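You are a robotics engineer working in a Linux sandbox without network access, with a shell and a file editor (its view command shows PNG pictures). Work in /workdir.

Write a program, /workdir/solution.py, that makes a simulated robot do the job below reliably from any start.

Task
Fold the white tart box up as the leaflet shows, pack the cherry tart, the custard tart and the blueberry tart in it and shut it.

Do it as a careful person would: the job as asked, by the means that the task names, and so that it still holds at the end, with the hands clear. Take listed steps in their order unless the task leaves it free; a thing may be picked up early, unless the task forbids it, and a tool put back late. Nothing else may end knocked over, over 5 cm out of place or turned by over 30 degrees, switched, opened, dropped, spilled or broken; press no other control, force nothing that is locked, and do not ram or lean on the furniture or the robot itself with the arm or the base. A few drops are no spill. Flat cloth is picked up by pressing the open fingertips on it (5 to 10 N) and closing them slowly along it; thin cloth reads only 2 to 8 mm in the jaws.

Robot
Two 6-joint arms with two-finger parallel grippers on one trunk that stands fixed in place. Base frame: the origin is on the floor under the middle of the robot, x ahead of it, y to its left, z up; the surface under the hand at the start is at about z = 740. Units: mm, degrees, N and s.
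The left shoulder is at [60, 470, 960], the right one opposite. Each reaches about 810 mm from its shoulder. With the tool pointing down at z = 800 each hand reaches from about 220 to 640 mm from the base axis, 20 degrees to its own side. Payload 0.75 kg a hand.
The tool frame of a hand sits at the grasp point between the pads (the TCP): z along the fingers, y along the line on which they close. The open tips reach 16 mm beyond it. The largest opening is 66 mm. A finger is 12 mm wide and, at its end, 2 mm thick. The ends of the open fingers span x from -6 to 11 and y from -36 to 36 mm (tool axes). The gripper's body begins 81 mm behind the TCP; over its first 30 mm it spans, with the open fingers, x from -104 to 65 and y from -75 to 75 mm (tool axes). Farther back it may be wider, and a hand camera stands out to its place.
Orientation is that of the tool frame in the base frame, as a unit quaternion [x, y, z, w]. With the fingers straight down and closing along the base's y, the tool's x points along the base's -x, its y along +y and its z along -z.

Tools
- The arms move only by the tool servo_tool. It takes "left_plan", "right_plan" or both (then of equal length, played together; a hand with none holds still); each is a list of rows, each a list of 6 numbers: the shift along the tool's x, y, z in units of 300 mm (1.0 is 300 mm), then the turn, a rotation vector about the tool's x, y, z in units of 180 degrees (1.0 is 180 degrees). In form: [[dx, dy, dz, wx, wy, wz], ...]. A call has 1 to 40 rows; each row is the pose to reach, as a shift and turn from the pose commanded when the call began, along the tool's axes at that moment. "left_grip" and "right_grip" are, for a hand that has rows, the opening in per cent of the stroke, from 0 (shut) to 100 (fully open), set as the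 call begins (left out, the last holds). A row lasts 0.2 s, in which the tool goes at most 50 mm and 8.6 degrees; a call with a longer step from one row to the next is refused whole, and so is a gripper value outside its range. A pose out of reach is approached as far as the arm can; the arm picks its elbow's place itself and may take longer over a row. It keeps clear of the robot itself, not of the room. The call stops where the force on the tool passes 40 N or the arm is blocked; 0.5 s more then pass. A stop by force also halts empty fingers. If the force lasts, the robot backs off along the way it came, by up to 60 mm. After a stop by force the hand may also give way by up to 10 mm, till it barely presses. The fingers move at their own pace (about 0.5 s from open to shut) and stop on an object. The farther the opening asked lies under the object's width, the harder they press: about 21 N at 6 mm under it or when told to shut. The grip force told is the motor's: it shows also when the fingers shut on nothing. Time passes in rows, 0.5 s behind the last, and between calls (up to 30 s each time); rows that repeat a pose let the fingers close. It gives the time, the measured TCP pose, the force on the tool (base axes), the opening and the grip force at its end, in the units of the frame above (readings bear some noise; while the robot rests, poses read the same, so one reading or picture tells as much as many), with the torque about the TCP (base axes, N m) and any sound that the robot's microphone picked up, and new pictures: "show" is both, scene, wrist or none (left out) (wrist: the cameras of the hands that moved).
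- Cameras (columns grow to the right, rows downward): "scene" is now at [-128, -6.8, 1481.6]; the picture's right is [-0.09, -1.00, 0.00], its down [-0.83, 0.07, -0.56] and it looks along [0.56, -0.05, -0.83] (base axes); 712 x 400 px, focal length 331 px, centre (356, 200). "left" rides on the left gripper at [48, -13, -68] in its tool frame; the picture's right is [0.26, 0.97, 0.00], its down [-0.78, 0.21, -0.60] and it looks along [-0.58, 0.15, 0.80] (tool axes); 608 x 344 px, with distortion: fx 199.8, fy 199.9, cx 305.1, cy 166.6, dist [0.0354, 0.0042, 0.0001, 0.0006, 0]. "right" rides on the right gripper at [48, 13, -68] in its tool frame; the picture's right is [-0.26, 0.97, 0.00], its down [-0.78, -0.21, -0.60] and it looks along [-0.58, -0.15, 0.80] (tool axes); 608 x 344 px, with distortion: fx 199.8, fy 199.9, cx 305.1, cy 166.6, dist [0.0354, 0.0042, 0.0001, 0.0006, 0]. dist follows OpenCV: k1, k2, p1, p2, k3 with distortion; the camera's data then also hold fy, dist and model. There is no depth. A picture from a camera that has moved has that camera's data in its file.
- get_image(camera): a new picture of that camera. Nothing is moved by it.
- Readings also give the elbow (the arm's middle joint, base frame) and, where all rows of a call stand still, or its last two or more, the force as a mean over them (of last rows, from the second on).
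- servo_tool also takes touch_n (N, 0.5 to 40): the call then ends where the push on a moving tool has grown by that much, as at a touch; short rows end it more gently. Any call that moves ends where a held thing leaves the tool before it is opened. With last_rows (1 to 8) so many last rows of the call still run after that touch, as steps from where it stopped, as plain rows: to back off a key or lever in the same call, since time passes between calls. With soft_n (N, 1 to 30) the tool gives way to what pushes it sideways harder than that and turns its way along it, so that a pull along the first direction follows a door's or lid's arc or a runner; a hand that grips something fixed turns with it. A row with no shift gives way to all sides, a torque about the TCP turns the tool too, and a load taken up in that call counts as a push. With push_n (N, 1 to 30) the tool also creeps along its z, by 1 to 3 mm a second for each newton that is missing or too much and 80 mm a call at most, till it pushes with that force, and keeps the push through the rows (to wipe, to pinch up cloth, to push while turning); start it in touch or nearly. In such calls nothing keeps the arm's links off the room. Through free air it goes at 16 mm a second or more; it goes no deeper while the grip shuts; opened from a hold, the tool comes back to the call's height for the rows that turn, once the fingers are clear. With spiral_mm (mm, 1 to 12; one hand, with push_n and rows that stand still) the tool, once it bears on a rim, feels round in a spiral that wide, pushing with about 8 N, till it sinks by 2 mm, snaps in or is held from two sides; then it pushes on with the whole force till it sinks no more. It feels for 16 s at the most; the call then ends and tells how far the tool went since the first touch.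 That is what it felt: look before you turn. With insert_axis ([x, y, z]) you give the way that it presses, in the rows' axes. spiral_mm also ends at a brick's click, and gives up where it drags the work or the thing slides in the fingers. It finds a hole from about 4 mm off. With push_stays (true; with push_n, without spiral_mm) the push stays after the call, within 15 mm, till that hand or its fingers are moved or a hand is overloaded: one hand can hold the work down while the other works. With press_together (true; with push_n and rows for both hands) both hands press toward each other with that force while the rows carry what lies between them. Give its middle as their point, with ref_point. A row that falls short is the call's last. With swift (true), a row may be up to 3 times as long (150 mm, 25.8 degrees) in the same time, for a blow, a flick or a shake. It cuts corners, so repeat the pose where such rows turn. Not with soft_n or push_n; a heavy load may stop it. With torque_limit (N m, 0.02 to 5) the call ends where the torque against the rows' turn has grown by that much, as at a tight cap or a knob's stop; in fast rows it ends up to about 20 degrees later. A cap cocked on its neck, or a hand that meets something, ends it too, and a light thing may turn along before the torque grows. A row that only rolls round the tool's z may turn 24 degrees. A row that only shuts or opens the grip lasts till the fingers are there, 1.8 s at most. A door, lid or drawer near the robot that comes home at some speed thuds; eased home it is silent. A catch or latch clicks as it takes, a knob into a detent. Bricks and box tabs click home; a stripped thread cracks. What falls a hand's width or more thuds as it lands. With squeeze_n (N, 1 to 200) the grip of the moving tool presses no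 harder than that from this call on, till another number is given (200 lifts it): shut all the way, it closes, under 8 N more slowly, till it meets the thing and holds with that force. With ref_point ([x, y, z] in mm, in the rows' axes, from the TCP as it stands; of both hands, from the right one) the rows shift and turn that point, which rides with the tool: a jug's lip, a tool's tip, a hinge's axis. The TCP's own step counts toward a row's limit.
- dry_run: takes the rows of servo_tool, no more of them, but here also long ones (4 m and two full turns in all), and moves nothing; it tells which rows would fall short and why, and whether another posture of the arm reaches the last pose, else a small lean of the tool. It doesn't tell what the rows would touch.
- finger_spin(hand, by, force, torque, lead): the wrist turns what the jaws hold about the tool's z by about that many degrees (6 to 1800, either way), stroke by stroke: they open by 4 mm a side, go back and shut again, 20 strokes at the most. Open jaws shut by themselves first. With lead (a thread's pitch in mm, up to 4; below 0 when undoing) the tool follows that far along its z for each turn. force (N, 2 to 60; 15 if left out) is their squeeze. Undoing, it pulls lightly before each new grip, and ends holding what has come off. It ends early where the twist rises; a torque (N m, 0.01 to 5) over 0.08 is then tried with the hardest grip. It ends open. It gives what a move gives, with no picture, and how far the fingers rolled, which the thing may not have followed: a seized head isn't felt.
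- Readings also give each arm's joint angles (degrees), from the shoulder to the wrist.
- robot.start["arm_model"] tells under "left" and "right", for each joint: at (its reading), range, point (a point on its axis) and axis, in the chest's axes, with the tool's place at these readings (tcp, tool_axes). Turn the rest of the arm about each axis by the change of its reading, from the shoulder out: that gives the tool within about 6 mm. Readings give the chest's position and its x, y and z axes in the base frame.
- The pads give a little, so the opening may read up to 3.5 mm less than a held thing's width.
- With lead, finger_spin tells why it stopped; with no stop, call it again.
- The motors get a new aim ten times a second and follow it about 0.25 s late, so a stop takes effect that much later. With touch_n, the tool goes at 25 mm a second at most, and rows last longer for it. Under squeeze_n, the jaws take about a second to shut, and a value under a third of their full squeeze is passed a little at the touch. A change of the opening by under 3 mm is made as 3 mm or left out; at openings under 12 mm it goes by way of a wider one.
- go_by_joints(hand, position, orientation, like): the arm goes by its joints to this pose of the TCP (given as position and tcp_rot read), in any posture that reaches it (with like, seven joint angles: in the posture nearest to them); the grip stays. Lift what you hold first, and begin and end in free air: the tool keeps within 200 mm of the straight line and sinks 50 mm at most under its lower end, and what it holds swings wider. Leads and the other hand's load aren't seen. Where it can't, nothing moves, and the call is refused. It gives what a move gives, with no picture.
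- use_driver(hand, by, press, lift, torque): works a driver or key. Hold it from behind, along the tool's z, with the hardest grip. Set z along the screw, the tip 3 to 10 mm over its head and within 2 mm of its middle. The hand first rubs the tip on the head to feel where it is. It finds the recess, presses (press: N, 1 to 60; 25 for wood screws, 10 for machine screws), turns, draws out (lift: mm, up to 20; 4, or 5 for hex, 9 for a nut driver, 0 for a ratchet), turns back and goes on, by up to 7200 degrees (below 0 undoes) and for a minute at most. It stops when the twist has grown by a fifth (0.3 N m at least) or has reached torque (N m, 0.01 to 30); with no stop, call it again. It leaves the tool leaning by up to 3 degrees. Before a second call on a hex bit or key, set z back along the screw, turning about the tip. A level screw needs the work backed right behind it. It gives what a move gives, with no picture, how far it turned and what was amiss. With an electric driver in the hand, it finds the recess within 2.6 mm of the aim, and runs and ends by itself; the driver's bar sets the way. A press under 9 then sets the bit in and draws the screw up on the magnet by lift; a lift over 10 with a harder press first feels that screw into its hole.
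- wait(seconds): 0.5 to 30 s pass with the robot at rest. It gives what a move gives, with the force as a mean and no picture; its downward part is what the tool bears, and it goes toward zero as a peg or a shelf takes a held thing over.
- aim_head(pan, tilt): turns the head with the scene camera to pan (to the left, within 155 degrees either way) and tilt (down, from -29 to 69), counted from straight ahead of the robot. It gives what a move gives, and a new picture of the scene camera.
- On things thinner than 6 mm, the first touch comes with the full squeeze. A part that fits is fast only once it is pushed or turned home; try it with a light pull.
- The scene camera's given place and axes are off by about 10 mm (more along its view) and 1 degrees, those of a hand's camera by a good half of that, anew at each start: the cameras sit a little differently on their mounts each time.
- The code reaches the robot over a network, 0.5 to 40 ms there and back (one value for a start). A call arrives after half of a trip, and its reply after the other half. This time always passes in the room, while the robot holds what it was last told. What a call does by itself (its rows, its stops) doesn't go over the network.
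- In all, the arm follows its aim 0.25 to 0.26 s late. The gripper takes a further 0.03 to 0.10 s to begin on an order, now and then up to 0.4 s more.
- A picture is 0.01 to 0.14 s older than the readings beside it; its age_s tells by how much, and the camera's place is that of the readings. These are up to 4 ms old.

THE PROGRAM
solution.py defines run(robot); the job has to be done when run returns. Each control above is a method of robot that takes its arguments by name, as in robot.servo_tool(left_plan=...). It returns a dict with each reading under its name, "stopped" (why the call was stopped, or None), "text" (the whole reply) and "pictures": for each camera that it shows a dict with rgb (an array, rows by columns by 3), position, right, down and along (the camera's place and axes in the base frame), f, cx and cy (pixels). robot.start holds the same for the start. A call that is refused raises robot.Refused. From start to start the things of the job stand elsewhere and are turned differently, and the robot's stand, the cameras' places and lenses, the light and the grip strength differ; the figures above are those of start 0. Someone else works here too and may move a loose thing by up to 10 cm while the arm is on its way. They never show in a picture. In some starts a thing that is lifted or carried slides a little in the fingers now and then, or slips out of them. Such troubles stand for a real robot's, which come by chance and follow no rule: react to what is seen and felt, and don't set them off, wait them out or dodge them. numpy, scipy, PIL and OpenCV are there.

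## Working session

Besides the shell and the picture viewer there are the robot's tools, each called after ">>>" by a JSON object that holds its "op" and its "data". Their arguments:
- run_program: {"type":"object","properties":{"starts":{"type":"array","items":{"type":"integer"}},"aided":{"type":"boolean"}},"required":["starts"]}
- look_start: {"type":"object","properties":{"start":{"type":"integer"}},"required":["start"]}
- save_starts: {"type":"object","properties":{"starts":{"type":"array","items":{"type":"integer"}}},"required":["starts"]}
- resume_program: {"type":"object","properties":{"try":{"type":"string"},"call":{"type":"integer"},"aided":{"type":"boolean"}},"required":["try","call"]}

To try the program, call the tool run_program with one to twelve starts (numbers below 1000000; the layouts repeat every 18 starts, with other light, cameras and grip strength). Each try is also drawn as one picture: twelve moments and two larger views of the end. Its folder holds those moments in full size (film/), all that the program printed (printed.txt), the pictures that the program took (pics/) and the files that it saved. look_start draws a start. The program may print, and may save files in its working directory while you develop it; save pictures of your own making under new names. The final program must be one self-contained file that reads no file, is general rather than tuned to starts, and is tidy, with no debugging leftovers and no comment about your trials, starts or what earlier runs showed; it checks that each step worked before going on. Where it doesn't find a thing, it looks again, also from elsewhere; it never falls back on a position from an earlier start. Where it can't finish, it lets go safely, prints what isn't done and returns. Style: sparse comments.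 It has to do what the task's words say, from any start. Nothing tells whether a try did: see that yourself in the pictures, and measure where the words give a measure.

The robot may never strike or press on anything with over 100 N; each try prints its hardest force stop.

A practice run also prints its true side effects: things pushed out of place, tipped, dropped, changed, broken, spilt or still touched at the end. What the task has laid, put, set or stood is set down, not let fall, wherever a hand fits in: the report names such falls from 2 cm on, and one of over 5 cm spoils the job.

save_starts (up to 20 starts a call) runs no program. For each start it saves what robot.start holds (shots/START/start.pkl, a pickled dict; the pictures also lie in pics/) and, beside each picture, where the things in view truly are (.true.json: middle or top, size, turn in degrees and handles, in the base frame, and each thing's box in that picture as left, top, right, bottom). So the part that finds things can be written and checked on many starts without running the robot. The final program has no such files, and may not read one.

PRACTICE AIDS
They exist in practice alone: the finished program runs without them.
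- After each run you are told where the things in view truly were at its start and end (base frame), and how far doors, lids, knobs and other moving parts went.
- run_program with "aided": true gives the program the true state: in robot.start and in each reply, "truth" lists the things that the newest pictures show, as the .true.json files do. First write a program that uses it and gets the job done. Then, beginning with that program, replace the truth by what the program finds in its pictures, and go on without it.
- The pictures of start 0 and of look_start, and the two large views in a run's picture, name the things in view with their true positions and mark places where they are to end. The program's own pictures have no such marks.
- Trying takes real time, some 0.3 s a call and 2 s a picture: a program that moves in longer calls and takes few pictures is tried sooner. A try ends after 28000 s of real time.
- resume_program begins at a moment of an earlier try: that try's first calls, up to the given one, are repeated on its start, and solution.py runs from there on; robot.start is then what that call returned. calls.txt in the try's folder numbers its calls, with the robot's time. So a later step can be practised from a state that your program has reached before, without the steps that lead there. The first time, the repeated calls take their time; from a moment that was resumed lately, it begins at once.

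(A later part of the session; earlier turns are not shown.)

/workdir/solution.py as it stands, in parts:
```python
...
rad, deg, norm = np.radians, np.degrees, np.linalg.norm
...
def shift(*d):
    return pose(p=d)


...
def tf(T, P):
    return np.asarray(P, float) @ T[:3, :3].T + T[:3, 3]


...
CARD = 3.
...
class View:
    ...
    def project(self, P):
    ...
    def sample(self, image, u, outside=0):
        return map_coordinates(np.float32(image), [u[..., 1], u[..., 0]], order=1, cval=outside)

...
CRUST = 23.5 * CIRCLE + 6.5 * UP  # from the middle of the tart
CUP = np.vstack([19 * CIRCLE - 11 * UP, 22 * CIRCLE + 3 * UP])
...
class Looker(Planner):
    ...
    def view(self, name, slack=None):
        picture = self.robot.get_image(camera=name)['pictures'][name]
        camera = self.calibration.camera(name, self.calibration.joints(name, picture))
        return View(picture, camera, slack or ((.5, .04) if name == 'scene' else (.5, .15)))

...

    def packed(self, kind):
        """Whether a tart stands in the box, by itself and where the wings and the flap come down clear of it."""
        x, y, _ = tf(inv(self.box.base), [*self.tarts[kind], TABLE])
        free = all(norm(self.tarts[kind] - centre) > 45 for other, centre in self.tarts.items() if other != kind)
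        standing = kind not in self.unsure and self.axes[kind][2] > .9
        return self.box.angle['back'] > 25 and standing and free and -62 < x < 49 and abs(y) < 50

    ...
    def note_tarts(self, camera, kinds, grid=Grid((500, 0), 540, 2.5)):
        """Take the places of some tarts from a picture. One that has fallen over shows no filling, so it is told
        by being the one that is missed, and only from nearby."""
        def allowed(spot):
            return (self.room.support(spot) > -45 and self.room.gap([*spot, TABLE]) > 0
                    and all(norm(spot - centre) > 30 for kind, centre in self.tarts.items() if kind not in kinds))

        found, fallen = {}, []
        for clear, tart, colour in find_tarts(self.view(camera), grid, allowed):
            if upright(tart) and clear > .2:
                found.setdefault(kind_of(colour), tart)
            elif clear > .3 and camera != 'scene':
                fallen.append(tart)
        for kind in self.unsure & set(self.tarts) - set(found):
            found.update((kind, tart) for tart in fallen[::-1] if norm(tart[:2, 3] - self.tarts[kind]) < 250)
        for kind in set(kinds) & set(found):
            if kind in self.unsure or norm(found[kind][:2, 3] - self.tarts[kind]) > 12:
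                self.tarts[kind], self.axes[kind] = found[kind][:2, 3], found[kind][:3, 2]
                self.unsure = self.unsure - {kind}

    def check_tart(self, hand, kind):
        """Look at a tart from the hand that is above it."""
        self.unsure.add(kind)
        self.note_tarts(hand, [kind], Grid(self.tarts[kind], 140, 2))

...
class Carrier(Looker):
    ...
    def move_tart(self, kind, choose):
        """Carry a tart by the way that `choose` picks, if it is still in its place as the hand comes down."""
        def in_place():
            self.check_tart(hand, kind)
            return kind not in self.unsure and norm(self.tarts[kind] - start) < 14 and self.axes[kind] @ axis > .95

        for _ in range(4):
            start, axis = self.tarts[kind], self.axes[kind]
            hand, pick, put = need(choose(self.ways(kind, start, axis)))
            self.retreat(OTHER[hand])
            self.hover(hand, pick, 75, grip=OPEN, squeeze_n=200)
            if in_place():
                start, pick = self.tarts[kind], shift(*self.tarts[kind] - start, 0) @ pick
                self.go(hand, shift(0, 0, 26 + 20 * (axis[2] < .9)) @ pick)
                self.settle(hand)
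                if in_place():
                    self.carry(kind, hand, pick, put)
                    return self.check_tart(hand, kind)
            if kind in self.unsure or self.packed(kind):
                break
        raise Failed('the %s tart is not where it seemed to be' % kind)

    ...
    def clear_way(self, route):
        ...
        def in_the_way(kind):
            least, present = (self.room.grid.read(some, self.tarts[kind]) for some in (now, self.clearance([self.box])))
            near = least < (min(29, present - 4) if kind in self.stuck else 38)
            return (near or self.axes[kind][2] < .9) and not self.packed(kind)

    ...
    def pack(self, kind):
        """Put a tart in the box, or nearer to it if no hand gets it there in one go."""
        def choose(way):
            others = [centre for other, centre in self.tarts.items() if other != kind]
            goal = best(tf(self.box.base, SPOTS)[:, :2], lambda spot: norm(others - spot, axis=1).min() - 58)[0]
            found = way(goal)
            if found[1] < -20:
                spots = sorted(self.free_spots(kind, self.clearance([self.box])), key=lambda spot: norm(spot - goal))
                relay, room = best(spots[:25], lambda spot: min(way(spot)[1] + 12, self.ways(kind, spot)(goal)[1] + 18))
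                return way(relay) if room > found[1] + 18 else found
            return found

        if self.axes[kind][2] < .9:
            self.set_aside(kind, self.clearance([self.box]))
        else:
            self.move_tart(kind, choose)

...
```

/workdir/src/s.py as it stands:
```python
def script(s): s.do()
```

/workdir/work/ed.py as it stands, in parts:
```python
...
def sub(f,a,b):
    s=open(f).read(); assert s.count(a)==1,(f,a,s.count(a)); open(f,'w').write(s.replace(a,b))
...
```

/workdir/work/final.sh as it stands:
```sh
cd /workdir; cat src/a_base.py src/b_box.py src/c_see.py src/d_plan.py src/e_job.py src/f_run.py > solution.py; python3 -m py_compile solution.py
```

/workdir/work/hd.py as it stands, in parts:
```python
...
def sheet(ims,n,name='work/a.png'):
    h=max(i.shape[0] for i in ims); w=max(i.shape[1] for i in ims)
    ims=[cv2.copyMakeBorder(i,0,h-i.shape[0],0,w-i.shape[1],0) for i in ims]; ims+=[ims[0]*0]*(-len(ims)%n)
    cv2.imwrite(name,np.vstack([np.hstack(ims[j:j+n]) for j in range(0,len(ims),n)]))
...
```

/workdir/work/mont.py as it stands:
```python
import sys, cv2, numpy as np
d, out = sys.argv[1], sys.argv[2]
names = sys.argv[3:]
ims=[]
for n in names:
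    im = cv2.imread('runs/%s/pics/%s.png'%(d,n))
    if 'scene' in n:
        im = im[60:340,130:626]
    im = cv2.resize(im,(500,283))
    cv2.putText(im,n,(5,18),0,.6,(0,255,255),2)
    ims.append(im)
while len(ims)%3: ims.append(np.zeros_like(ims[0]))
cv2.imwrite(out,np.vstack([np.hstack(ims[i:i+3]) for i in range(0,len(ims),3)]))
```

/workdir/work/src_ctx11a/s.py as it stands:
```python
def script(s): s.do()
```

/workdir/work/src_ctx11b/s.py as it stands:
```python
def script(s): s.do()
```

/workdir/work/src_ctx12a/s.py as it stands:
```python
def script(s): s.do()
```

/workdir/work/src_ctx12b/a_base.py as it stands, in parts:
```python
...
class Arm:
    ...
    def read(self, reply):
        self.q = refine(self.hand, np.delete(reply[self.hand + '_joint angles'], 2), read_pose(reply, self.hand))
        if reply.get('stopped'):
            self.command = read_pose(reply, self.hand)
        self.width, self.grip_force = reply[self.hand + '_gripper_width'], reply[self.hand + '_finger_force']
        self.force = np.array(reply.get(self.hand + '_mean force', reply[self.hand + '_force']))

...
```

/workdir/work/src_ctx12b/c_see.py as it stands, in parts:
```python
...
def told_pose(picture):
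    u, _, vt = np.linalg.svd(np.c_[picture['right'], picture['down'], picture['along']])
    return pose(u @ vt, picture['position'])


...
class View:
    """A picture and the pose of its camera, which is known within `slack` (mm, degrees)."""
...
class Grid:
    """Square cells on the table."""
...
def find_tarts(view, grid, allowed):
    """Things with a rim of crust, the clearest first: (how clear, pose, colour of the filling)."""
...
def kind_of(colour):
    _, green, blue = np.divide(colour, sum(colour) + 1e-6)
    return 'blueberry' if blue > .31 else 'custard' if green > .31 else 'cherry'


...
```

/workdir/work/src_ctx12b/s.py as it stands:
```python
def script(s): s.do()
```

```bash
cd /workdir && cat src/c_see.py
```

```text
# ---------------------------------------------------------------- pictures

def told_pose(picture):
    u, _, vt = np.linalg.svd(np.c_[picture['right'], picture['down'], picture['along']])
    return pose(u @ vt, picture['position'])


def nudge(x):
    return pose(rotv(x[3:]), x[:3])


def disc(radius):
    return cv2.getStructuringElement(cv2.MORPH_ELLIPSE, (2 * radius + 1,) * 2)


class View:
    """A picture and the pose of its camera, which is known within `slack` (mm, degrees)."""

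    def __init__(self, picture, camera, slack):
        self.lens, self.camera, self.slack = picture, camera, np.repeat(slack, 3)
        rgb = cv2.GaussianBlur(np.float32(picture['rgb']), (0, 0), .6)
        total = rgb.sum(2) + 10
        tint, green = (rgb[..., 2] - rgb[..., 0]) / total, rgb[..., 1] / total - 1 / 3
        pale = (abs(tint + .025) < .07) & (abs(green) < .025)
        level = np.percentile(np.append(total[pale], 500), 93)
        self.rgb = rgb / np.median(np.vstack([rgb[pale & (total > .85 * level)], [level / 3] * 3]), 0)
        light = self.rgb.mean(2)
        self.tint = (self.rgb[..., 2] - self.rgb[..., 0]) / (3 * light + .05)
        self.table = (self.tint > .07) & (light > .2)
        dark = np.uint8((light < .42) & ~self.table)
        size = 1 if picture['f'] > 220 else 3
        self.hidden = cv2.dilate(cv2.morphologyEx(dark, cv2.MORPH_OPEN, disc(size)), disc(2)) > 0
        self.card = (light > .42) & (abs(self.tint) < .06)
        self.floor = (self.tint < -.06) & (light > .2)

    def project(self, P):
        Q, lens = tf(inv(self.camera), P), self.lens
        x, y = np.moveaxis(Q[..., :2] / np.maximum(Q[..., 2:], 1), -1, 0)
        k1, k2, p1, p2, k3 = lens.get('dist', np.zeros(5))
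        r2 = np.minimum(x * x + y * y, 9)
        d = 1 + r2 * (k1 + r2 * (k2 + r2 * k3))
        x, y = x * d + 2 * p1 * x * y + p2 * (r2 + 2 * x * x), y * d + p1 * (r2 + 2 * y * y) + 2 * p2 * x * y
        return np.stack([lens['f'] * x + lens['cx'], lens.get('fy', lens['f']) * y + lens['cy']], -1) - .5

    def sample(self, image, u, outside=0):
        return map_coordinates(np.float32(image), [u[..., 1], u[..., 0]], order=1, cval=outside)

    def overhead(self, image, grid, z=CARD):
        """An image redrawn as seen from above, for things at height z."""
        u = np.float32(self.project(np.dstack([grid.points, np.full(grid.shape, TABLE + z)])))
        return cv2.remap(np.float32(image), u[..., 0], u[..., 1], cv2.INTER_LINEAR)


class Grid:
    """Square cells on the table."""

    def __init__(self, centre, half, cell):
        steps = np.arange(-int(half / cell), int(half / cell) + 1) * cell
        self.points = np.stack(np.meshgrid(steps, steps), -1) + np.asarray(centre, float)[:2]
        self.shape, self.cell = self.points.shape[:2], cell

    def index(self, P):
        return (np.asarray(P)[..., :2] - self.points[0, 0]) / self.cell

    def paint(self, polygons):
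        mask = np.zeros(self.shape, np.uint8)
        for P in polygons:
            cv2.fillPoly(mask, [np.int32(self.index(P) * 16)], 1, shift=4)
        return mask

    def distance(self, mask):
        """How far each cell lies outside a mask; negative inside."""
        outside, inside = (cv2.distanceTransform(np.uint8(m), cv2.DIST_L2, 5) for m in (mask == 0, mask > 0))
        return np.clip(outside - inside, -999, 999) * self.cell

    def read(self, field, P):
        i = self.index(np.reshape(P, (-1, np.shape(P)[-1])))
        return map_coordinates(field, [i[:, 1], i[:, 0]], order=1, mode='nearest')


# ---------------------------------------------------------------- seeing the box

def make_marks():
    """Points along all panel rims: panel, place, outward direction, and whether the rim is a cut edge."""
    marks = []
    for i, (name, (_, _, outline)) in enumerate(PANELS.items()):
        creases = [c for n, (parent, c, _) in PANELS.items() if c is not None and name in (n, parent)]
        for a, b in zip(outline, np.roll(outline, -1, 0)):
            out = unit([a[1] - b[1], b[0] - a[0], 0]) * -np.sign(cv2.contourArea(np.float32(outline), True))
            cut = not any(abs(tf(inv(c), [[*a, 0], [*b, 0]])[:, 1]).max() < 1 for c in creases)
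            n = int(norm(b - a) / 6)
            marks += [(i, *(a + (b - a) * (k + .5) / n), CARD / 2, *out, cut) for k in range(n)]
    marks = np.array(marks)
    return marks[:, 0].astype(int), marks[:, 1:4], marks[:, 4:7], marks[:, 7] > 0


def make_borders(outline):
    """Lines (a, b, c) round a panel, with a x + b y + c positive outside."""
    hull = cv2.convexHull(np.float32(outline))[:, 0]
    out = np.array([unit(d[::-1] * [1, -1]) for d in np.roll(hull, -1, 0) - hull])
    return np.c_[out, -(out * hull).sum(1)]


def hangs_on(name, crease):
    return name is not None and (name == crease or hangs_on(PANELS[name][0], crease))


MARK_PANEL, MARK_PLACE, MARK_OUT, MARK_CUT = make_marks()
BORDERS = [make_borders(p[2]) for p in PANELS.values()]
MOVES = np.array([[hangs_on(name, crease) for crease in CREASES] for name in PANELS])


def first_hit(frames, eye, P, own):
    """How far beyond P the rays from the eye first meet a panel other than their own."""
    ray = P - eye
    length, hit = norm(ray, axis=1), np.full(len(P), np.inf)
    for i, (F, border) in enumerate(zip(frames, BORDERS)):
        e, d = tf(inv(F), eye), ray @ F[:3, :3]
        t = (CARD / 2 - e[2]) / (d[:, 2] + 1e-9)
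        inside = ((e[:2] + t[:, None] * d[:, :2]) @ border[:, :2].T + border[:, 2]).max(1) < .5
        hit = np.where(inside & (t > 0) & (own != i), np.minimum(hit, (t - 1) * length), hit)
    return hit


class Edges:
    """The rims that a view should show of a box, and how much of an edge there is at offsets across them."""

    def __init__(self, view, box, reach):
        frames, eye = np.array(list(box.frames().values())), view.camera[:3, 3]
        F = frames[MARK_PANEL]
        middle = np.einsum('nij,nj->ni', F[:, :3, :3], MARK_PLACE) + F[:, :3, 3]
        out = np.einsum('nij,nj->ni', F[:, :3, :3], MARK_OUT)
        face = F[:, :3, 2] * np.sign(((eye - middle) * F[:, :3, 2]).sum(1))[:, None] * CARD / 2
        P = middle + face
        u = view.project(P)
        slope = np.stack([view.project(P + d) - u for d in np.eye(3)], 1)
        along = np.einsum('ni,nij->nj', np.cross(out, face), slope)
        across = along[:, ::-1] * [1, -1] / (norm(along, axis=1, keepdims=True) + 1e-9)
        across *= np.sign(np.einsum('ni,nij,nj->n', out, slope, across))[:, None]
        slope = np.einsum('nij,nj->ni', slope, across)
        scale = norm(slope, axis=1) + 1e-9
        cut = np.maximum(-2 * (face * slope).sum(1), 0) * MARK_CUT
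        way = slope / scale[:, None] ** 2
        behind = first_hit(frames, eye, P + way * (cut + 2)[:, None], MARK_PANEL)
        on_card = behind < np.inf
        seen = ((first_hit(frames, eye, P, MARK_PANEL) > -4) & (MARK_CUT | ~on_card) & (behind > 7)
                & (tf(inv(view.camera), P)[:, 2] > 30) & (view.sample(view.hidden, u, 1) < .5))
        self.panel, self.points, self.slope = MARK_PANEL[seen], P[seen], slope[seen]
        self.weight = np.minimum(norm(along, axis=1)[seen], 1) ** .5
        self.offsets = np.arange(-reach, reach + .1, .5)
        u, across, cut, on_card = u[seen, None], across[seen, None], cut[seen, None], on_card[seen, None]

        def at(image, offset, outside=0):
            return view.sample(image, u + across * (self.offsets + offset)[..., None], outside)

        red = view.rgb[..., 0]
        step = at(red, -1) - at(red, 1)
        line = np.minimum(at(red, -1.5), at(red, cut + 1.5)) - at(red, cut / 2)
        shade = abs(at(red, cut / 2 - 1) - at(red, cut / 2 + 1)) * (cut < 1.6) * np.where(cut > .4, .6, 1)
        clear = (at(view.hidden, -1, 1) + at(view.hidden, cut + 1, 1) < .5) * (1 - at(view.table, -2.5))
        ground = np.maximum(at(view.table, cut + 2.5), .8 * at(view.floor, cut + 2.5))
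        self.strength = clear * np.where(on_card, np.maximum(line * (cut > .4), shade) / .12, step / .25 * ground)
        self.outline = ~on_card[:, 0]
        self.astray = at(view.table, -2.5)[:, len(self.offsets) // 2]
        self.spills = at(view.card, cut + 2.5)[:, len(self.offsets) // 2] * self.outline

    def score(self):
        return self.weight @ (np.clip(self.strength.max(1), 0, 1) - .3 - .7 * self.astray - .4 * self.spills)

    def nearest(self):
        """The offset of the best edge across each rim point, and the weight that it deserves."""
        s, rows = self.strength, np.arange(len(self.points))
        k = (np.minimum(s, 1 + s / 4) * (1 - .4 * (self.offsets / self.offsets[-1]) ** 2))[:, 1:-1].argmax(1) + 1
        before, peak, after = s[rows, k - 1], s[rows, k], s[rows, k + 1]
        offset = self.offsets[k] + np.clip(.25 * (before - after) / np.minimum(before - 2 * peak + after, -1e-6),
                                           -.5, .5)
        good = (peak > .35) & (np.minimum(before, after) > .4 * peak)
        return offset, good * np.minimum(peak, 1) * self.weight * np.where(self.outline, 1, .6)


def fit(box, views, slack, reaches=(4, 3, 2, 2)):
    """Move the box, its creases and the cameras, each within its slack, until the rims lie on the pictures' edges.
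    Gives what the pictures tell about these (an information matrix), and the share of the rims that were found."""
    slack = np.concatenate([slack] + [view.slack for view in views])
    moved, first = np.zeros(len(slack)), 3 + len(CREASES)
    for reach in reaches:
        rows, offsets, weights, expected = [], [], [], 1e-9
        creases = np.array([box.crease(name) for name in CREASES])
        for i, view in enumerate(views):
            edges = Edges(view, box, reach)
            g, P, C = edges.slope, edges.points, view.camera
            J = np.zeros((len(P), len(slack)))
            J[:, :2], J[:, 2] = g[:, :2], rad(np.cross(P - box.base[:3, 3], g)[:, 2])
            turns = np.cross(creases[:, :3, 0], P[:, None] - creases[:, :3, 3])
            J[:, 3:first] = rad((turns * g[:, None]).sum(2)) * MOVES[edges.panel]
            J[:, first + 6 * i:first + 6 * i + 6] = -np.c_[g @ C[:3, :3], rad(np.cross(P - C[:3, 3], g) @ C[:3, :3])]
            offset, weight = edges.nearest()
            rows.append(J), offsets.append(offset), weights.append(weight)
            expected += (edges.weight * np.where(edges.outline, 1, .6)).sum()
        J, offsets, weights = np.vstack(rows), np.concatenate(offsets), np.concatenate(weights)
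        x = np.zeros(len(slack))
        for spread in np.geomspace(reach / 2, max(.6, reach / 6), 5):
            w = weights / (1 + ((offsets - J @ x) / spread) ** 2) / max(1, reach / 4) ** 2
            told = J.T @ (J * w[:, None])
            x = np.linalg.solve(told + np.diag(slack ** -2.), J.T @ (w * offsets) - moved / slack ** 2)
        moved += x
        box.base = shift(x[0], x[1], 0) @ box.base @ pose(rz(x[2]))
        for name, turn in zip(CREASES, x[3:]):
            box.angle[name] += turn
        for view, change in zip(views, x[first:].reshape(-1, 6)):
            view.camera = view.camera @ nudge(change)
    return told, weights @ (abs(offsets - J @ x) < 1) / expected


class Hidden(dict):
    """A guess that puts a panel out of sight, where it can't score with edges."""


def scan(box, views, guesses):
    """Set some creases to the guess that suits the pictures best."""
    def score(guess):
        shape = Box(box.base, {**box.angle, **guess})
        edges = [Edges(view, shape, 1 if view.lens['f'] > 220 else 2.5) for view in views]
        return sum(some.score() for some in edges) + 11 * isinstance(guess, Hidden)

    box.angle.update(max(guesses, key=score))


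def search(box, view, radius, turns):
    """The pose, within a radius and some turns, at which the box's silhouette suits the picture best."""
    cell, eye, start = 4, view.camera[:3, 3], box.base
    near, wide = Grid(start[:3, 3], 440, cell), Grid(start[:3, 3], 440 + radius, cell)
    contrast = view.overhead(1. * view.card - view.table, wide)
    found = []
    for turn in turns:
        box.base = start @ pose(rz(turn))
        shadows = [eye + (P - eye) * (eye[2] - TABLE - CARD) / np.maximum(eye[2] - P[:, 2:], 30)
                   for P in box.corners()]
        distance = near.distance(near.paint(shadows))
        match = cv2.matchTemplate(contrast, np.float32(-np.sign(distance) * (abs(distance) < 22)), cv2.TM_CCORR)
        _, score, _, index = cv2.minMaxLoc(match)
        found.append((score, turn, *(np.array(index) - len(match) // 2) * cell))
    box.base = start
    _, turn, x, y = max(found)
    return shift(x, y, 0) @ start @ pose(rz(turn))


# ---------------------------------------------------------------- seeing the table and the tarts

class Room:
    """The table top, and the leaflet that stands on it."""

    def __init__(self):
        self.grid = Grid((500, 50), 800, 5)
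        self.outline = np.zeros((0, 2))
        self.obstacle, self.lean = np.full(self.grid.shape, 999.), np.zeros(3)

    def seen(self, view, image):
        return np.uint8(view.overhead(image, self.grid, 0) > .5) * (self.grid.points[..., 0] > 235)

    def add_table(self, view, box):
        grid = self.grid
        blank = grid.distance(grid.paint(box.corners()))
        blue = cv2.morphologyEx(self.seen(view, view.table), cv2.MORPH_OPEN, disc(3))
        labels = cv2.connectedComponents(np.uint8(blue | (blank < 25)))[1]
        joined = grid.points[(labels == labels.flat[blank.argmin()]) & (blue > 0)]
        self.outline = cv2.convexHull(np.float32(np.vstack([joined, box.base[:2, 3], self.outline])))[:, 0]
        self.edge = -grid.distance(grid.paint([self.outline]))

    def add_leaflet(self, view, box):
        grid = self.grid
        free = (self.edge > 0) & (grid.distance(grid.paint(box.corners())) > 12)
        other = cv2.morphologyEx(free * self.seen(view, ~view.table & ~view.hidden), cv2.MORPH_CLOSE, disc(1))
        other = cv2.morphologyEx(other, cv2.MORPH_OPEN, disc(8))
        if other.any():
            ways = np.array([[cos(a), sin(a), 0] for a in range(-80, 81, 2)])
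            depths = grid.points[other > 0] @ ways[:, :2].T
            self.lean = .4 * ways[(depths < depths.min(0) + 15).sum(0).argmax()]
            self.obstacle = grid.distance(other)

    def support(self, P):
        """How far the outermost of some points is from the table's edge."""
        return self.grid.read(self.edge, P).min()

    def gap(self, P):
        """How near some points come to the leaflet, which leans back from its foot."""
        P = np.reshape(P, (-1, 3))
        height = P[:, 2] - TABLE
        return np.maximum(self.grid.read(self.obstacle, P - height[:, None] * self.lean), height - 275).min()


TARTS = ('cherry', 'custard', 'blueberry')
UP = np.array([0, 0, 1.])
CIRCLE = np.array([[cos(a), sin(a), 0] for a in range(0, 360, 15)])
CRUST = 23.5 * CIRCLE + 6.5 * UP  # from the middle of the tart
CUP = np.vstack([19 * CIRCLE - 11 * UP, 22 * CIRCLE + 3 * UP])
# A tart stands, lies on its side, or lies upside down.
LIES = ([pose(p=11 * UP)] + [pose(rz(way) @ ry(66), 22 * UP) for way in range(0, 360, 15)] + [pose(ry(180), 11 * UP)])


def upright(tart):
    return tart[2, 2] > .9


def crust_pattern(eye, tart, cell):
    """How a tart shows in an image redrawn from above: weights on its crust, and on what is round it."""
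    grid = Grid(tart[:3, 3], 60, cell)

    def outside(points):
        P = tf(tart, points)
        shadow = eye + (P - eye) * (eye[2] - TABLE - 18) / (eye[2] - P[:, 2:])
        return grid.distance(grid.paint([cv2.convexHull(np.float32(shadow[:, :2]))[:, 0]]))

    distance = outside(CRUST)
    crust, around = (np.float32(np.clip(1 - abs(distance - middle) / 5, 0, 1)) for middle in (0, 9))
    if tf(inv(tart), eye)[2] < 0:
        cup = outside(CUP)
        return crust * (cup > 0), np.maximum(around, cup < -3)
    return crust, around


def likeliest_lie(view, warm, spot):
    """The pose of a tart near a spot that accounts for most crust, and how clear that crust is."""
    patch, guesses = view.overhead(warm, Grid(spot, 96, 1.5), 18), []
    for lie in LIES:
        crust, around = crust_pattern(view.camera[:3, 3], shift(*spot, TABLE) @ lie, 1.5)
        match = cv2.matchTemplate(patch, crust - .6 * around, cv2.TM_CCORR)
        _, total, _, index = cv2.minMaxLoc(match)
        tart = shift(*spot + (np.array(index) - len(match) // 2) * 1.5, TABLE) @ lie
        guesses.append(((total - .12 * crust.sum()) * (1.2 if upright(lie) else 1), tart, total / (crust.sum() + 1)))
    return max(guesses, key=lambda guess: guess[0])[1:]


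def find_tarts(view, grid, allowed):
    """Things with a rim of crust, the clearest first: (how clear, pose, colour of the filling)."""
    warm, eye = np.clip((view.rgb[..., 0] - view.rgb[..., 2] - .03) / .22, 0, 1), view.camera[:3, 3]
    crust, around = crust_pattern(eye, shift(*eye[:2], TABLE) @ LIES[0], grid.cell)
    rings = cv2.filter2D(view.overhead(warm, grid, 18), -1, crust / crust.sum() - around / around.sum(),
                         borderType=cv2.BORDER_CONSTANT)
    peaks = (rings > .05) & (rings == cv2.dilate(rings, disc(int(30 / grid.cell))))
    found = []
    for spot in islice(filter(allowed, grid.points[peaks][np.argsort(-rings[peaks])]), 10):
        tart, clear = likeliest_lie(view, warm, spot)
        filling = view.project(tf(tart, np.vstack([radius * CIRCLE + 8 * UP for radius in (6, 10, 14)])))
        if all(apart(tart, other, (0, 0, 0))[0] > 35 for _, other, _ in found):
            found.append((clear, tart, [np.median(view.sample(view.rgb[..., i], filling)) for i in range(3)]))
    return sorted(found, key=lambda tart: -tart[0])


def kind_of(colour):
    _, green, blue = np.divide(colour, sum(colour) + 1e-6)
    return 'blueberry' if blue > .31 else 'custard' if green > .31 else 'cherry'


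# ---------------------------------------------------------------- calibration

class Calibration:
    """Where the arms and cameras truly are, reckoned from their sights of the box."""
    ARM = np.r_[2, .7, .7, 3, 2, 2, [.2] * 6, 3.5, 3.5, 6, [.5] * 3]
    HEAD = np.array([10, 10, 18, 1, 1, 1.])

    def __init__(self, arms, start):
        self.arms, self.head = arms, np.zeros(6)
        self.mounts = {hand: inv(read_pose(start, hand)) @ told_pose(start['pictures'][hand]) for hand in arms}
        self.places, self.sights = [], []

    def joints(self, name, picture):
        if name == 'scene':
            return told_pose(picture)
        return refine(name, self.arms[name].q, told_pose(picture) @ inv(self.mounts[name]))

    def camera(self, name, joints):
        if name == 'scene':
            return joints @ nudge(self.head)
        arm = self.arms[name]
        return fk(name, joints + arm.error(joints)) @ self.mounts[name] @ nudge(arm.cal[12:])

    def add(self, name, view, box, told):
        doubt = np.linalg.inv(told + np.diag(np.r_[[1e6] * 3, box.slack() ** -2., [1e-4] * 3, [1e-2] * 3]))[-6:, -6:]
        doubt += np.diag(np.repeat([.5, .12] if name in self.arms else [.3, .02], 3) ** 2)
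        self.sights.append((name, self.joints(name, view.lens), len(self.places) - 1, inv(view.camera) @ box.base,
                            np.linalg.cholesky(np.linalg.inv(doubt)).T))

    def solve(self):
        spread = np.r_[self.ARM, self.ARM, self.HEAD]

        def misses(x):
            self.arms['left'].cal, self.arms['right'].cal, self.head = x[:18], x[18:36], x[36:42]
            self.places = list(x[42:].reshape(-1, 3))
            out = [x[:42] / spread, (x - start)[42:] / 1e3]
            for name, joints, k, seen, weight in self.sights:
                D = seen @ inv(flat_pose(*self.places[k])) @ self.camera(name, joints)
                miss = weight @ np.r_[D[:3, 3], deg(cv2.Rodrigues(D[:3, :3])[0][:, 0])]
                out.append(miss / (1 + miss @ miss / 20) ** .25)
            return np.concatenate(out)

        start = np.concatenate([self.arms['left'].cal, self.arms['right'].cal, self.head, *self.places])
        misses(least_squares(misses, start, method='lm', xtol=1e-5, ftol=1e-4).x)
```

```bash
cd /workdir && cat runs/085_start106/pics/149_left.json | head -c 700; echo; cat > /tmp/t149.py <<'E'
exec(open('work/hd.py').read())
def load(n,d='085_start106'):
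    p=json.load(open('runs/%s/pics/%s.json'%(d,n))); p['rgb']=cv2.imread('runs/%s/pics/%s.png'%(d,n))[:,:,::-1]; return p
for n in ('130_left','135_left','149_left','152_scene','160_scene'):
    p=load(n); v=View(p,told_pose(p),(1,1))
    g=Grid((552,78) if n>'14' else (562,-8),140,2) if 'left' in n else Grid((500,0),540,2.5)
    print(n,[(round(c,2),t[:2,3].round(),round(t[2,2],2),kind_of(col)) for c,t,col in find_tarts(v,g,lambda s:True)][:6])
E
python3 /tmp/t149.py; python3 work/mont.py 085_start106 /tmp/m.png 130_left 135_left 149_left 152_scene 123_scene 124_left
```

```text
{"position": [498.0, 136.4, 865.1], "right": [0.6378, 0.7395, -0.2153], "down": [0.3026, 0.0166, 0.9529], "along": [0.7083, -0.673, -0.2132], "f": 199.8, "cx": 305.1, "cy": 166.6, "fy": 199.9, "dist": [0.0354, 0.0042, 0.0001, 0.0006, 0], "model": "radial", "age_s": 0.026}
130_left [(np.float32(0.54), array([558.,   6.]), np.float64(1.0), 'custard')]
135_left [(np.float32(0.93), array([560.,   6.]), np.float64(1.0), 'custard')]
149_left [(np.float32(0.58), array([545.,  84.]), np.float64(0.41), 'cherry')]
152_scene [(np.float32(0.77), array([536.,  82.]), np.float64(1.0), 'custard'), (np.float32(0.61), array([464., 134.]), np.float64(1.0), 'cherry'), (np.float32(0.37), array([356.,  60.]), np.float64(1.0), 'blueberry'), (np.float32(0.28), array([1009., -551.]), np.float64(0.41), 'custard'), (np.float32(0.19), array([ 530., -538.]), np.float64(0.41), 'custard'), (np.float32(0.18), array([ 224., -260.]), np.float64(0.41), 'custard')]
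160_scene [(np.float32(0.77), array([536.,  82.]), np.float64(1.0), 'custard'), (np.float32(0.61), array([464., 134.]), np.float64(1.0), 'cherry'), (np.float32(0.37), array([356.,  60.]), np.float64(1.0), 'blueberry'), (np.float32(0.28), array([1009., -551.]), np.float64(0.41), 'custard'), (np.float32(0.19), array([ 538., -533.]), np.float64(0.41), 'custard'), (np.float32(0.18), array([ 224., -260.]), np.float64(0.41), 'custard')]
```

View /tmp/m.png

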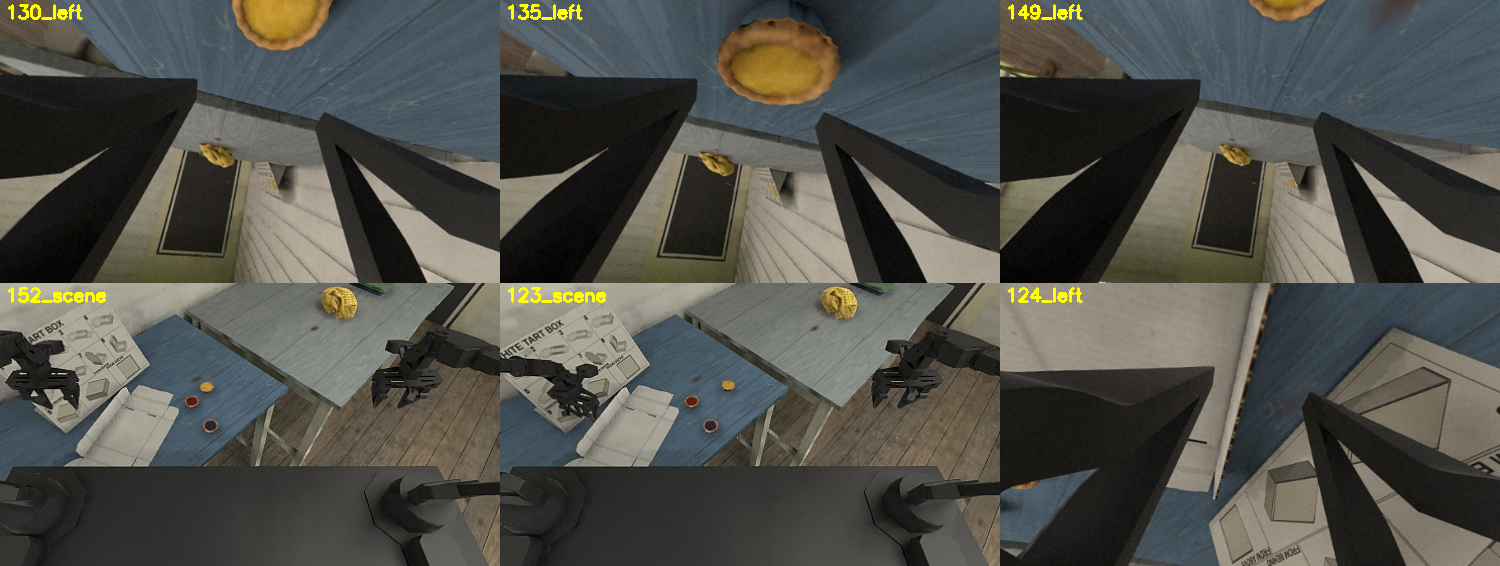

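```bash
cd /workdir && cp -r src work/src_ctx13a && cat work/ed.py && cat > /tmp/e1.py <<'E'
exec(open('work/ed.py').read())
sub(C,'''    def overhead(self, image, grid, z=CARD):''','''    def shows(self, P):
        """Whether some points all lie within the picture."""
        return self.sample(np.ones(self.card.shape), self.project(P)).min() > 0

    def overhead(self, image, grid, z=CARD):''')
sub(D,'''        by being the one that is missed, and only from nearby."""''','''        by being the one that is missed, and only from nearby and in full view."""''')
sub(D,'''        found, fallen = {}, []
        for clear, tart, colour in find_tarts(self.view(camera), grid, allowed):''','''        view, found, fallen = self.view(camera), {}, []
        for clear, tart, colour in find_tarts(view, grid, allowed):''')
sub(D,'''            elif clear > .3 and camera != 'scene':''','''            elif clear > .3 and camera != 'scene' and view.shows(tf(tart, np.vstack([CRUST, CUP]))):''')
sub(D,'''            if kind in self.unsure or norm(found[kind][:2, 3] - self.tarts[kind]) > 12:''','''            if kind in self.unsure or self.fallen(kind) or norm(found[kind][:2, 3] - self.tarts[kind]) > 12:''')
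sub(D,'''    def packed(self, kind):''','''    def fallen(self, kind):
        return self.axes[kind][2] < .9

    def packed(self, kind):''')
sub(D,'''        standing = kind not in self.unsure and self.axes[kind][2] > .9''','''        standing = not (kind in self.unsure or self.fallen(kind))''')
sub(E,'''        def in_place():
            self.check_tart(hand, kind)
            return kind not in self.unsure and norm(self.tarts[kind] - start) < 14 and self.axes[kind] @ axis > .95
''','''        def seen_elsewhere():
            self.check_tart(hand, kind)
            return norm(self.tarts[kind] - start) > 14 or self.axes[kind] @ axis < .95
''')
sub(E,'''            if in_place():
                start, pick''','''            if not seen_elsewhere():
                start, pick''')
sub(E,'''shift(0, 0, 26 + 20 * (axis[2] < .9)) @ pick)''','''shift(0, 0, 26 + 20 * self.fallen(kind)) @ pick)''')
sub(E,'''                if in_place():
                    self.carry''','''                if not (seen_elsewhere() or kind in self.unsure):
                    self.carry''')
sub(E,'''            return (near or self.axes[kind][2] < .9) and not self.packed(kind)''','''            return (near or self.fallen(kind) and kind not in self.stuck) and not self.packed(kind)''')
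sub(E,'''        if self.axes[kind][2] < .9:
            self.set_aside''','''        if self.fallen(kind):
            self.set_aside''')
E
python3 /tmp/e1.py && bash work/final.sh && diff work/final_v2.py solution.py; awk 'length>120' solution.py; grep -n "axes\[" solution.py
```

```text
A,B,C,D,E=['/workdir/src/%s.py'%f for f in ('a_base','b_box','c_see','d_plan','e_job')]
def sub(f,a,b):
    s=open(f).read(); assert s.count(a)==1,(f,a,s.count(a)); open(f,'w').write(s.replace(a,b))
def between(f,a,b,new):
    s=open(f).read(); assert s.count(a)==1,(f,a,s.count(a)); i=s.index(a); j=s.index(b,i+len(a)) if b else len(s); open(f,'w').write(s[:i]+new+s[j:])
558a559,562
>     def shows(self, P):
>         """Whether some points all lie within the picture."""
>         return self.sample(np.ones(self.card.shape), self.project(P)).min() > 0
> 
1155a1160,1162
>     def fallen(self, kind):
>         return self.axes[kind][2] < .9
> 
1160c1167
<         standing = kind not in self.unsure and self.axes[kind][2] > .9
---
>         standing = not (kind in self.unsure or self.fallen(kind))
1199c1206
<         by being the one that is missed, and only from nearby."""
---
>         by being the one that is missed, and only from nearby and in full view."""
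1204,1205c1211,1212
<         found, fallen = {}, []
<         for clear, tart, colour in find_tarts(self.view(camera), grid, allowed):
---
>         view, found, fallen = self.view(camera), {}, []
>         for clear, tart, colour in find_tarts(view, grid, allowed):
1208c1215
<             elif clear > .3 and camera != 'scene':
---
>             elif clear > .3 and camera != 'scene' and view.shows(tf(tart, np.vstack([CRUST, CUP]))):
1213c1220
<             if kind in self.unsure or norm(found[kind][:2, 3] - self.tarts[kind]) > 12:
---
>             if kind in self.unsure or self.fallen(kind) or norm(found[kind][:2, 3] - self.tarts[kind]) > 12:
1321c1328
<         def in_place():
---
>         def seen_elsewhere():
1323c1330
<             return kind not in self.unsure and norm(self.tarts[kind] - start) < 14 and self.axes[kind] @ axis > .95
---
>             return norm(self.tarts[kind] - start) > 14 or self.axes[kind] @ axis < .95
1330c1337
<             if in_place():
---
>             if not seen_elsewhere():
1332c1339
<                 self.go(hand, shift(0, 0, 26 + 20 * (axis[2] < .9)) @ pick)
---
>                 self.go(hand, shift(0, 0, 26 + 20 * self.fallen(kind)) @ pick)
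1334c1341
<                 if in_place():
---
>                 if not (seen_elsewhere() or kind in self.unsure):
1418c1425
<             return (near or self.axes[kind][2] < .9) and not self.packed(kind)
---
>             return (near or self.fallen(kind) and kind not in self.stuck) and not self.packed(kind)
1453c1460
<         if self.axes[kind][2] < .9:
---
>         if self.fallen(kind):
1161:        return self.axes[kind][2] < .9
1221:                self.tarts[kind], self.axes[kind] = found[kind][:2, 3], found[kind][:3, 2]
1330:            return norm(self.tarts[kind] - start) > 14 or self.axes[kind] @ axis < .95
1333:            start, axis = self.tarts[kind], self.axes[kind]
1466:        centre, axis = self.tarts[kind], self.axes[kind]
```

```bash
cd /workdir && ls runs/085_start101/pics | grep png | awk -F_ '$1>=850 && $1<=915' | tr '\n' ' '; cat runs/085_start101/printed.txt
```

```text
851_right.png 857_scene.png 862_right.png 865_scene.png 866_scene.png 869_left.png 871_left.png 876_scene.png 888_scene.png 889_scene.png 892_left.png 895_left.png 901_scene.png 909_left.png 913_scene.png 914_scene.png 915_scene.png pack the blueberry tart: the box has moved
The box is folded, packed and shut.
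```

```bash
cd /workdir && python3 work/mont.py 085_start101 /tmp/m.png 865_scene 866_scene 869_left 876_scene 888_scene 889_scene 901_scene 909_left 913_scene
```

```text
(no output)
```

View /tmp/m.png

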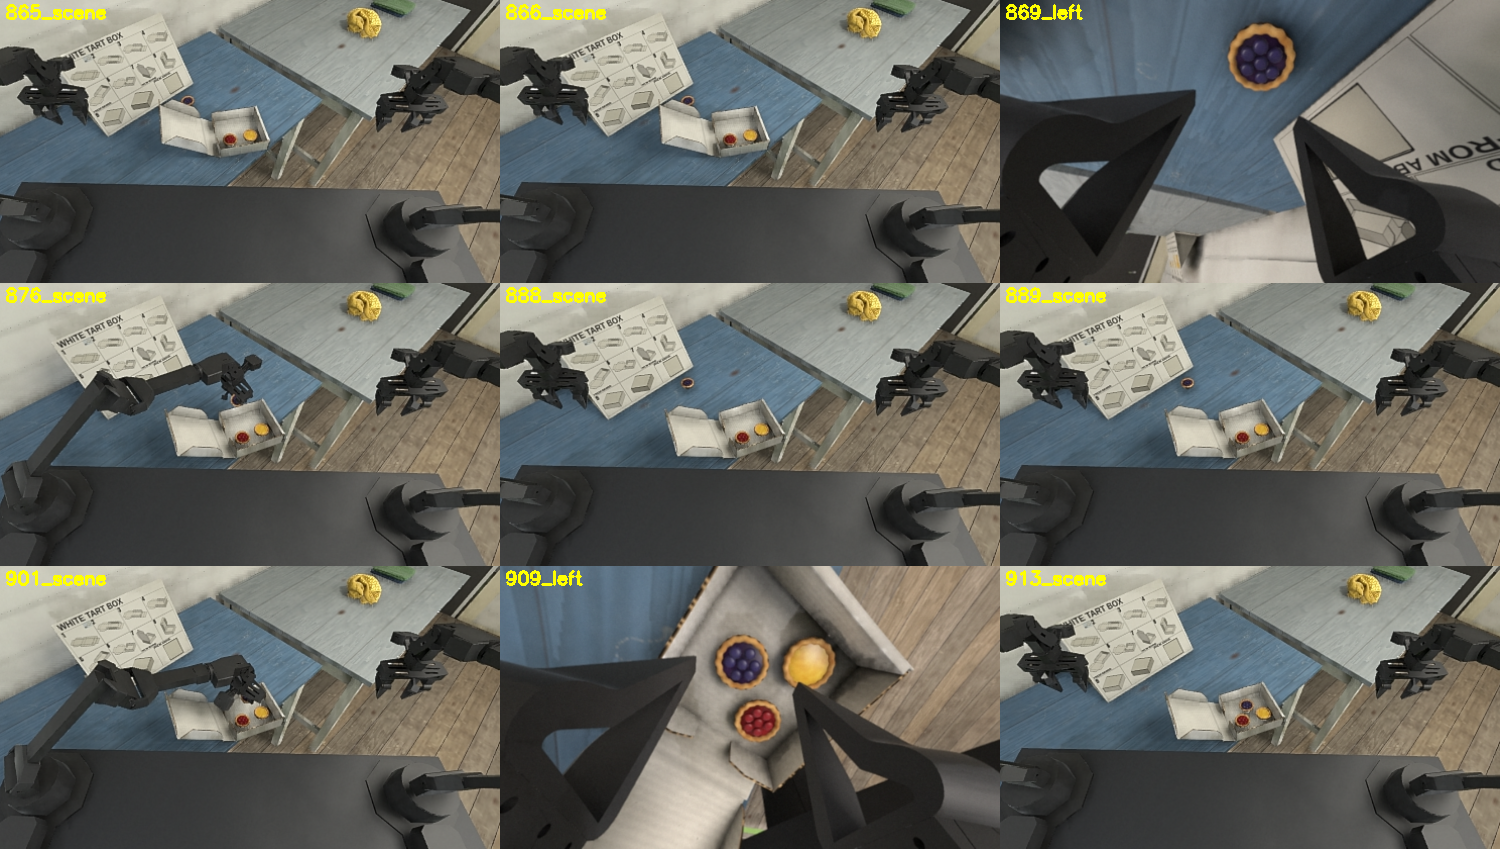

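```bash
cd /workdir && cat > /tmp/t101.py <<'E'
exec(open('work/hd.py').read())
def load(n,d='085_start101'):
    p=json.load(open('runs/%s/pics/%s.json'%(d,n))); p['rgb']=cv2.imread('runs/%s/pics/%s.png'%(d,n))[:,:,::-1]; return p
ims=[]
for n in ('866_scene','888_scene'):
    p=load(n); v=View(p,told_pose(p),(1,1)); g=Grid((450,80),300,1.5)
    o=v.overhead(p['rgb'],g); ims.append(np.ascontiguousarray(np.uint8(o).transpose(1,0,2)[::-1,::-1,::-1]))
for n in ('869_left','871_left'):
    p=load(n); print(n,p['position'],p['along']); ims.append(np.ascontiguousarray(p['rgb'][:,:,::-1]))
sheet(ims,2,'/tmp/m.png')
E
python3 /tmp/t101.py
```

```text
869_left [526.2, 190.5, 885.7] [0.7567, -0.2115, -0.6186]
871_left [528.1, 194.7, 842.9] [0.7579, -0.2043, -0.6195]
```

View /tmp/m.png

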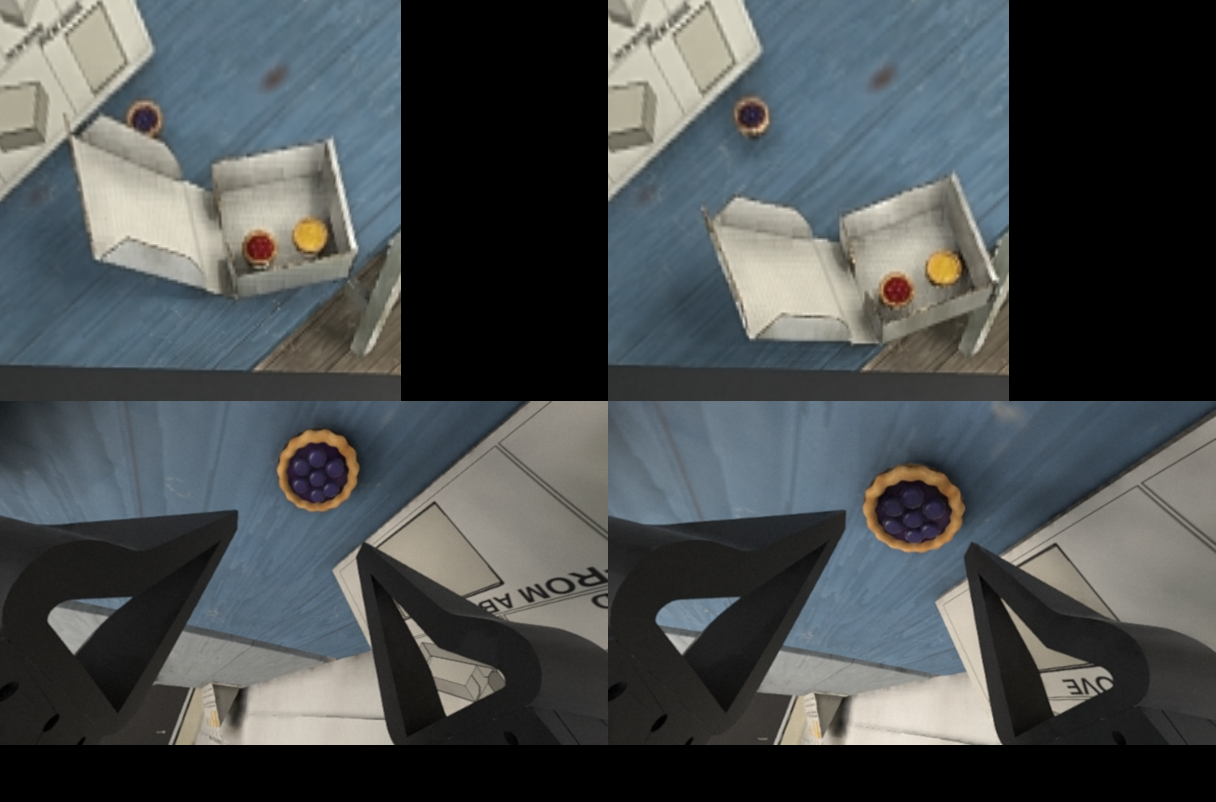

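```bash
cd /workdir && export OMP_NUM_THREADS=1 && cat > /tmp/t149b.py <<'E'
exec(open('work/hd.py').read())
def load(n,d='085_start106'):
    p=json.load(open('runs/%s/pics/%s.json'%(d,n))); p['rgb']=cv2.imread('runs/%s/pics/%s.png'%(d,n))[:,:,::-1]; return p
for n in ('130_left','135_left','149_left'):
    p=load(n); v=View(p,told_pose(p),(1,1)); g=Grid((552,78) if n>'14' else (562,-8),140,2)
    print(n,[(round(float(t[2,2]),2),bool(v.shows(tf(t,np.vstack([CRUST,CUP]))))) for c,t,col in find_tarts(v,g,lambda s:True)])
E
python3 /tmp/t149b.py; timeout 560 python3 work/fake.py 0,1 '*range(18)' | tail -20
```

```text
130_left [(1.0, False)]
135_left [(1.0, True)]
149_left [(0.41, False)]
failed [] of 36 carries 5.166666666666667
```

```bash
cd /workdir && bash work/final.sh && cp solution.py work/final_v3.py && cp -r src work/src_ctx13b
```

```text
(no output)
```

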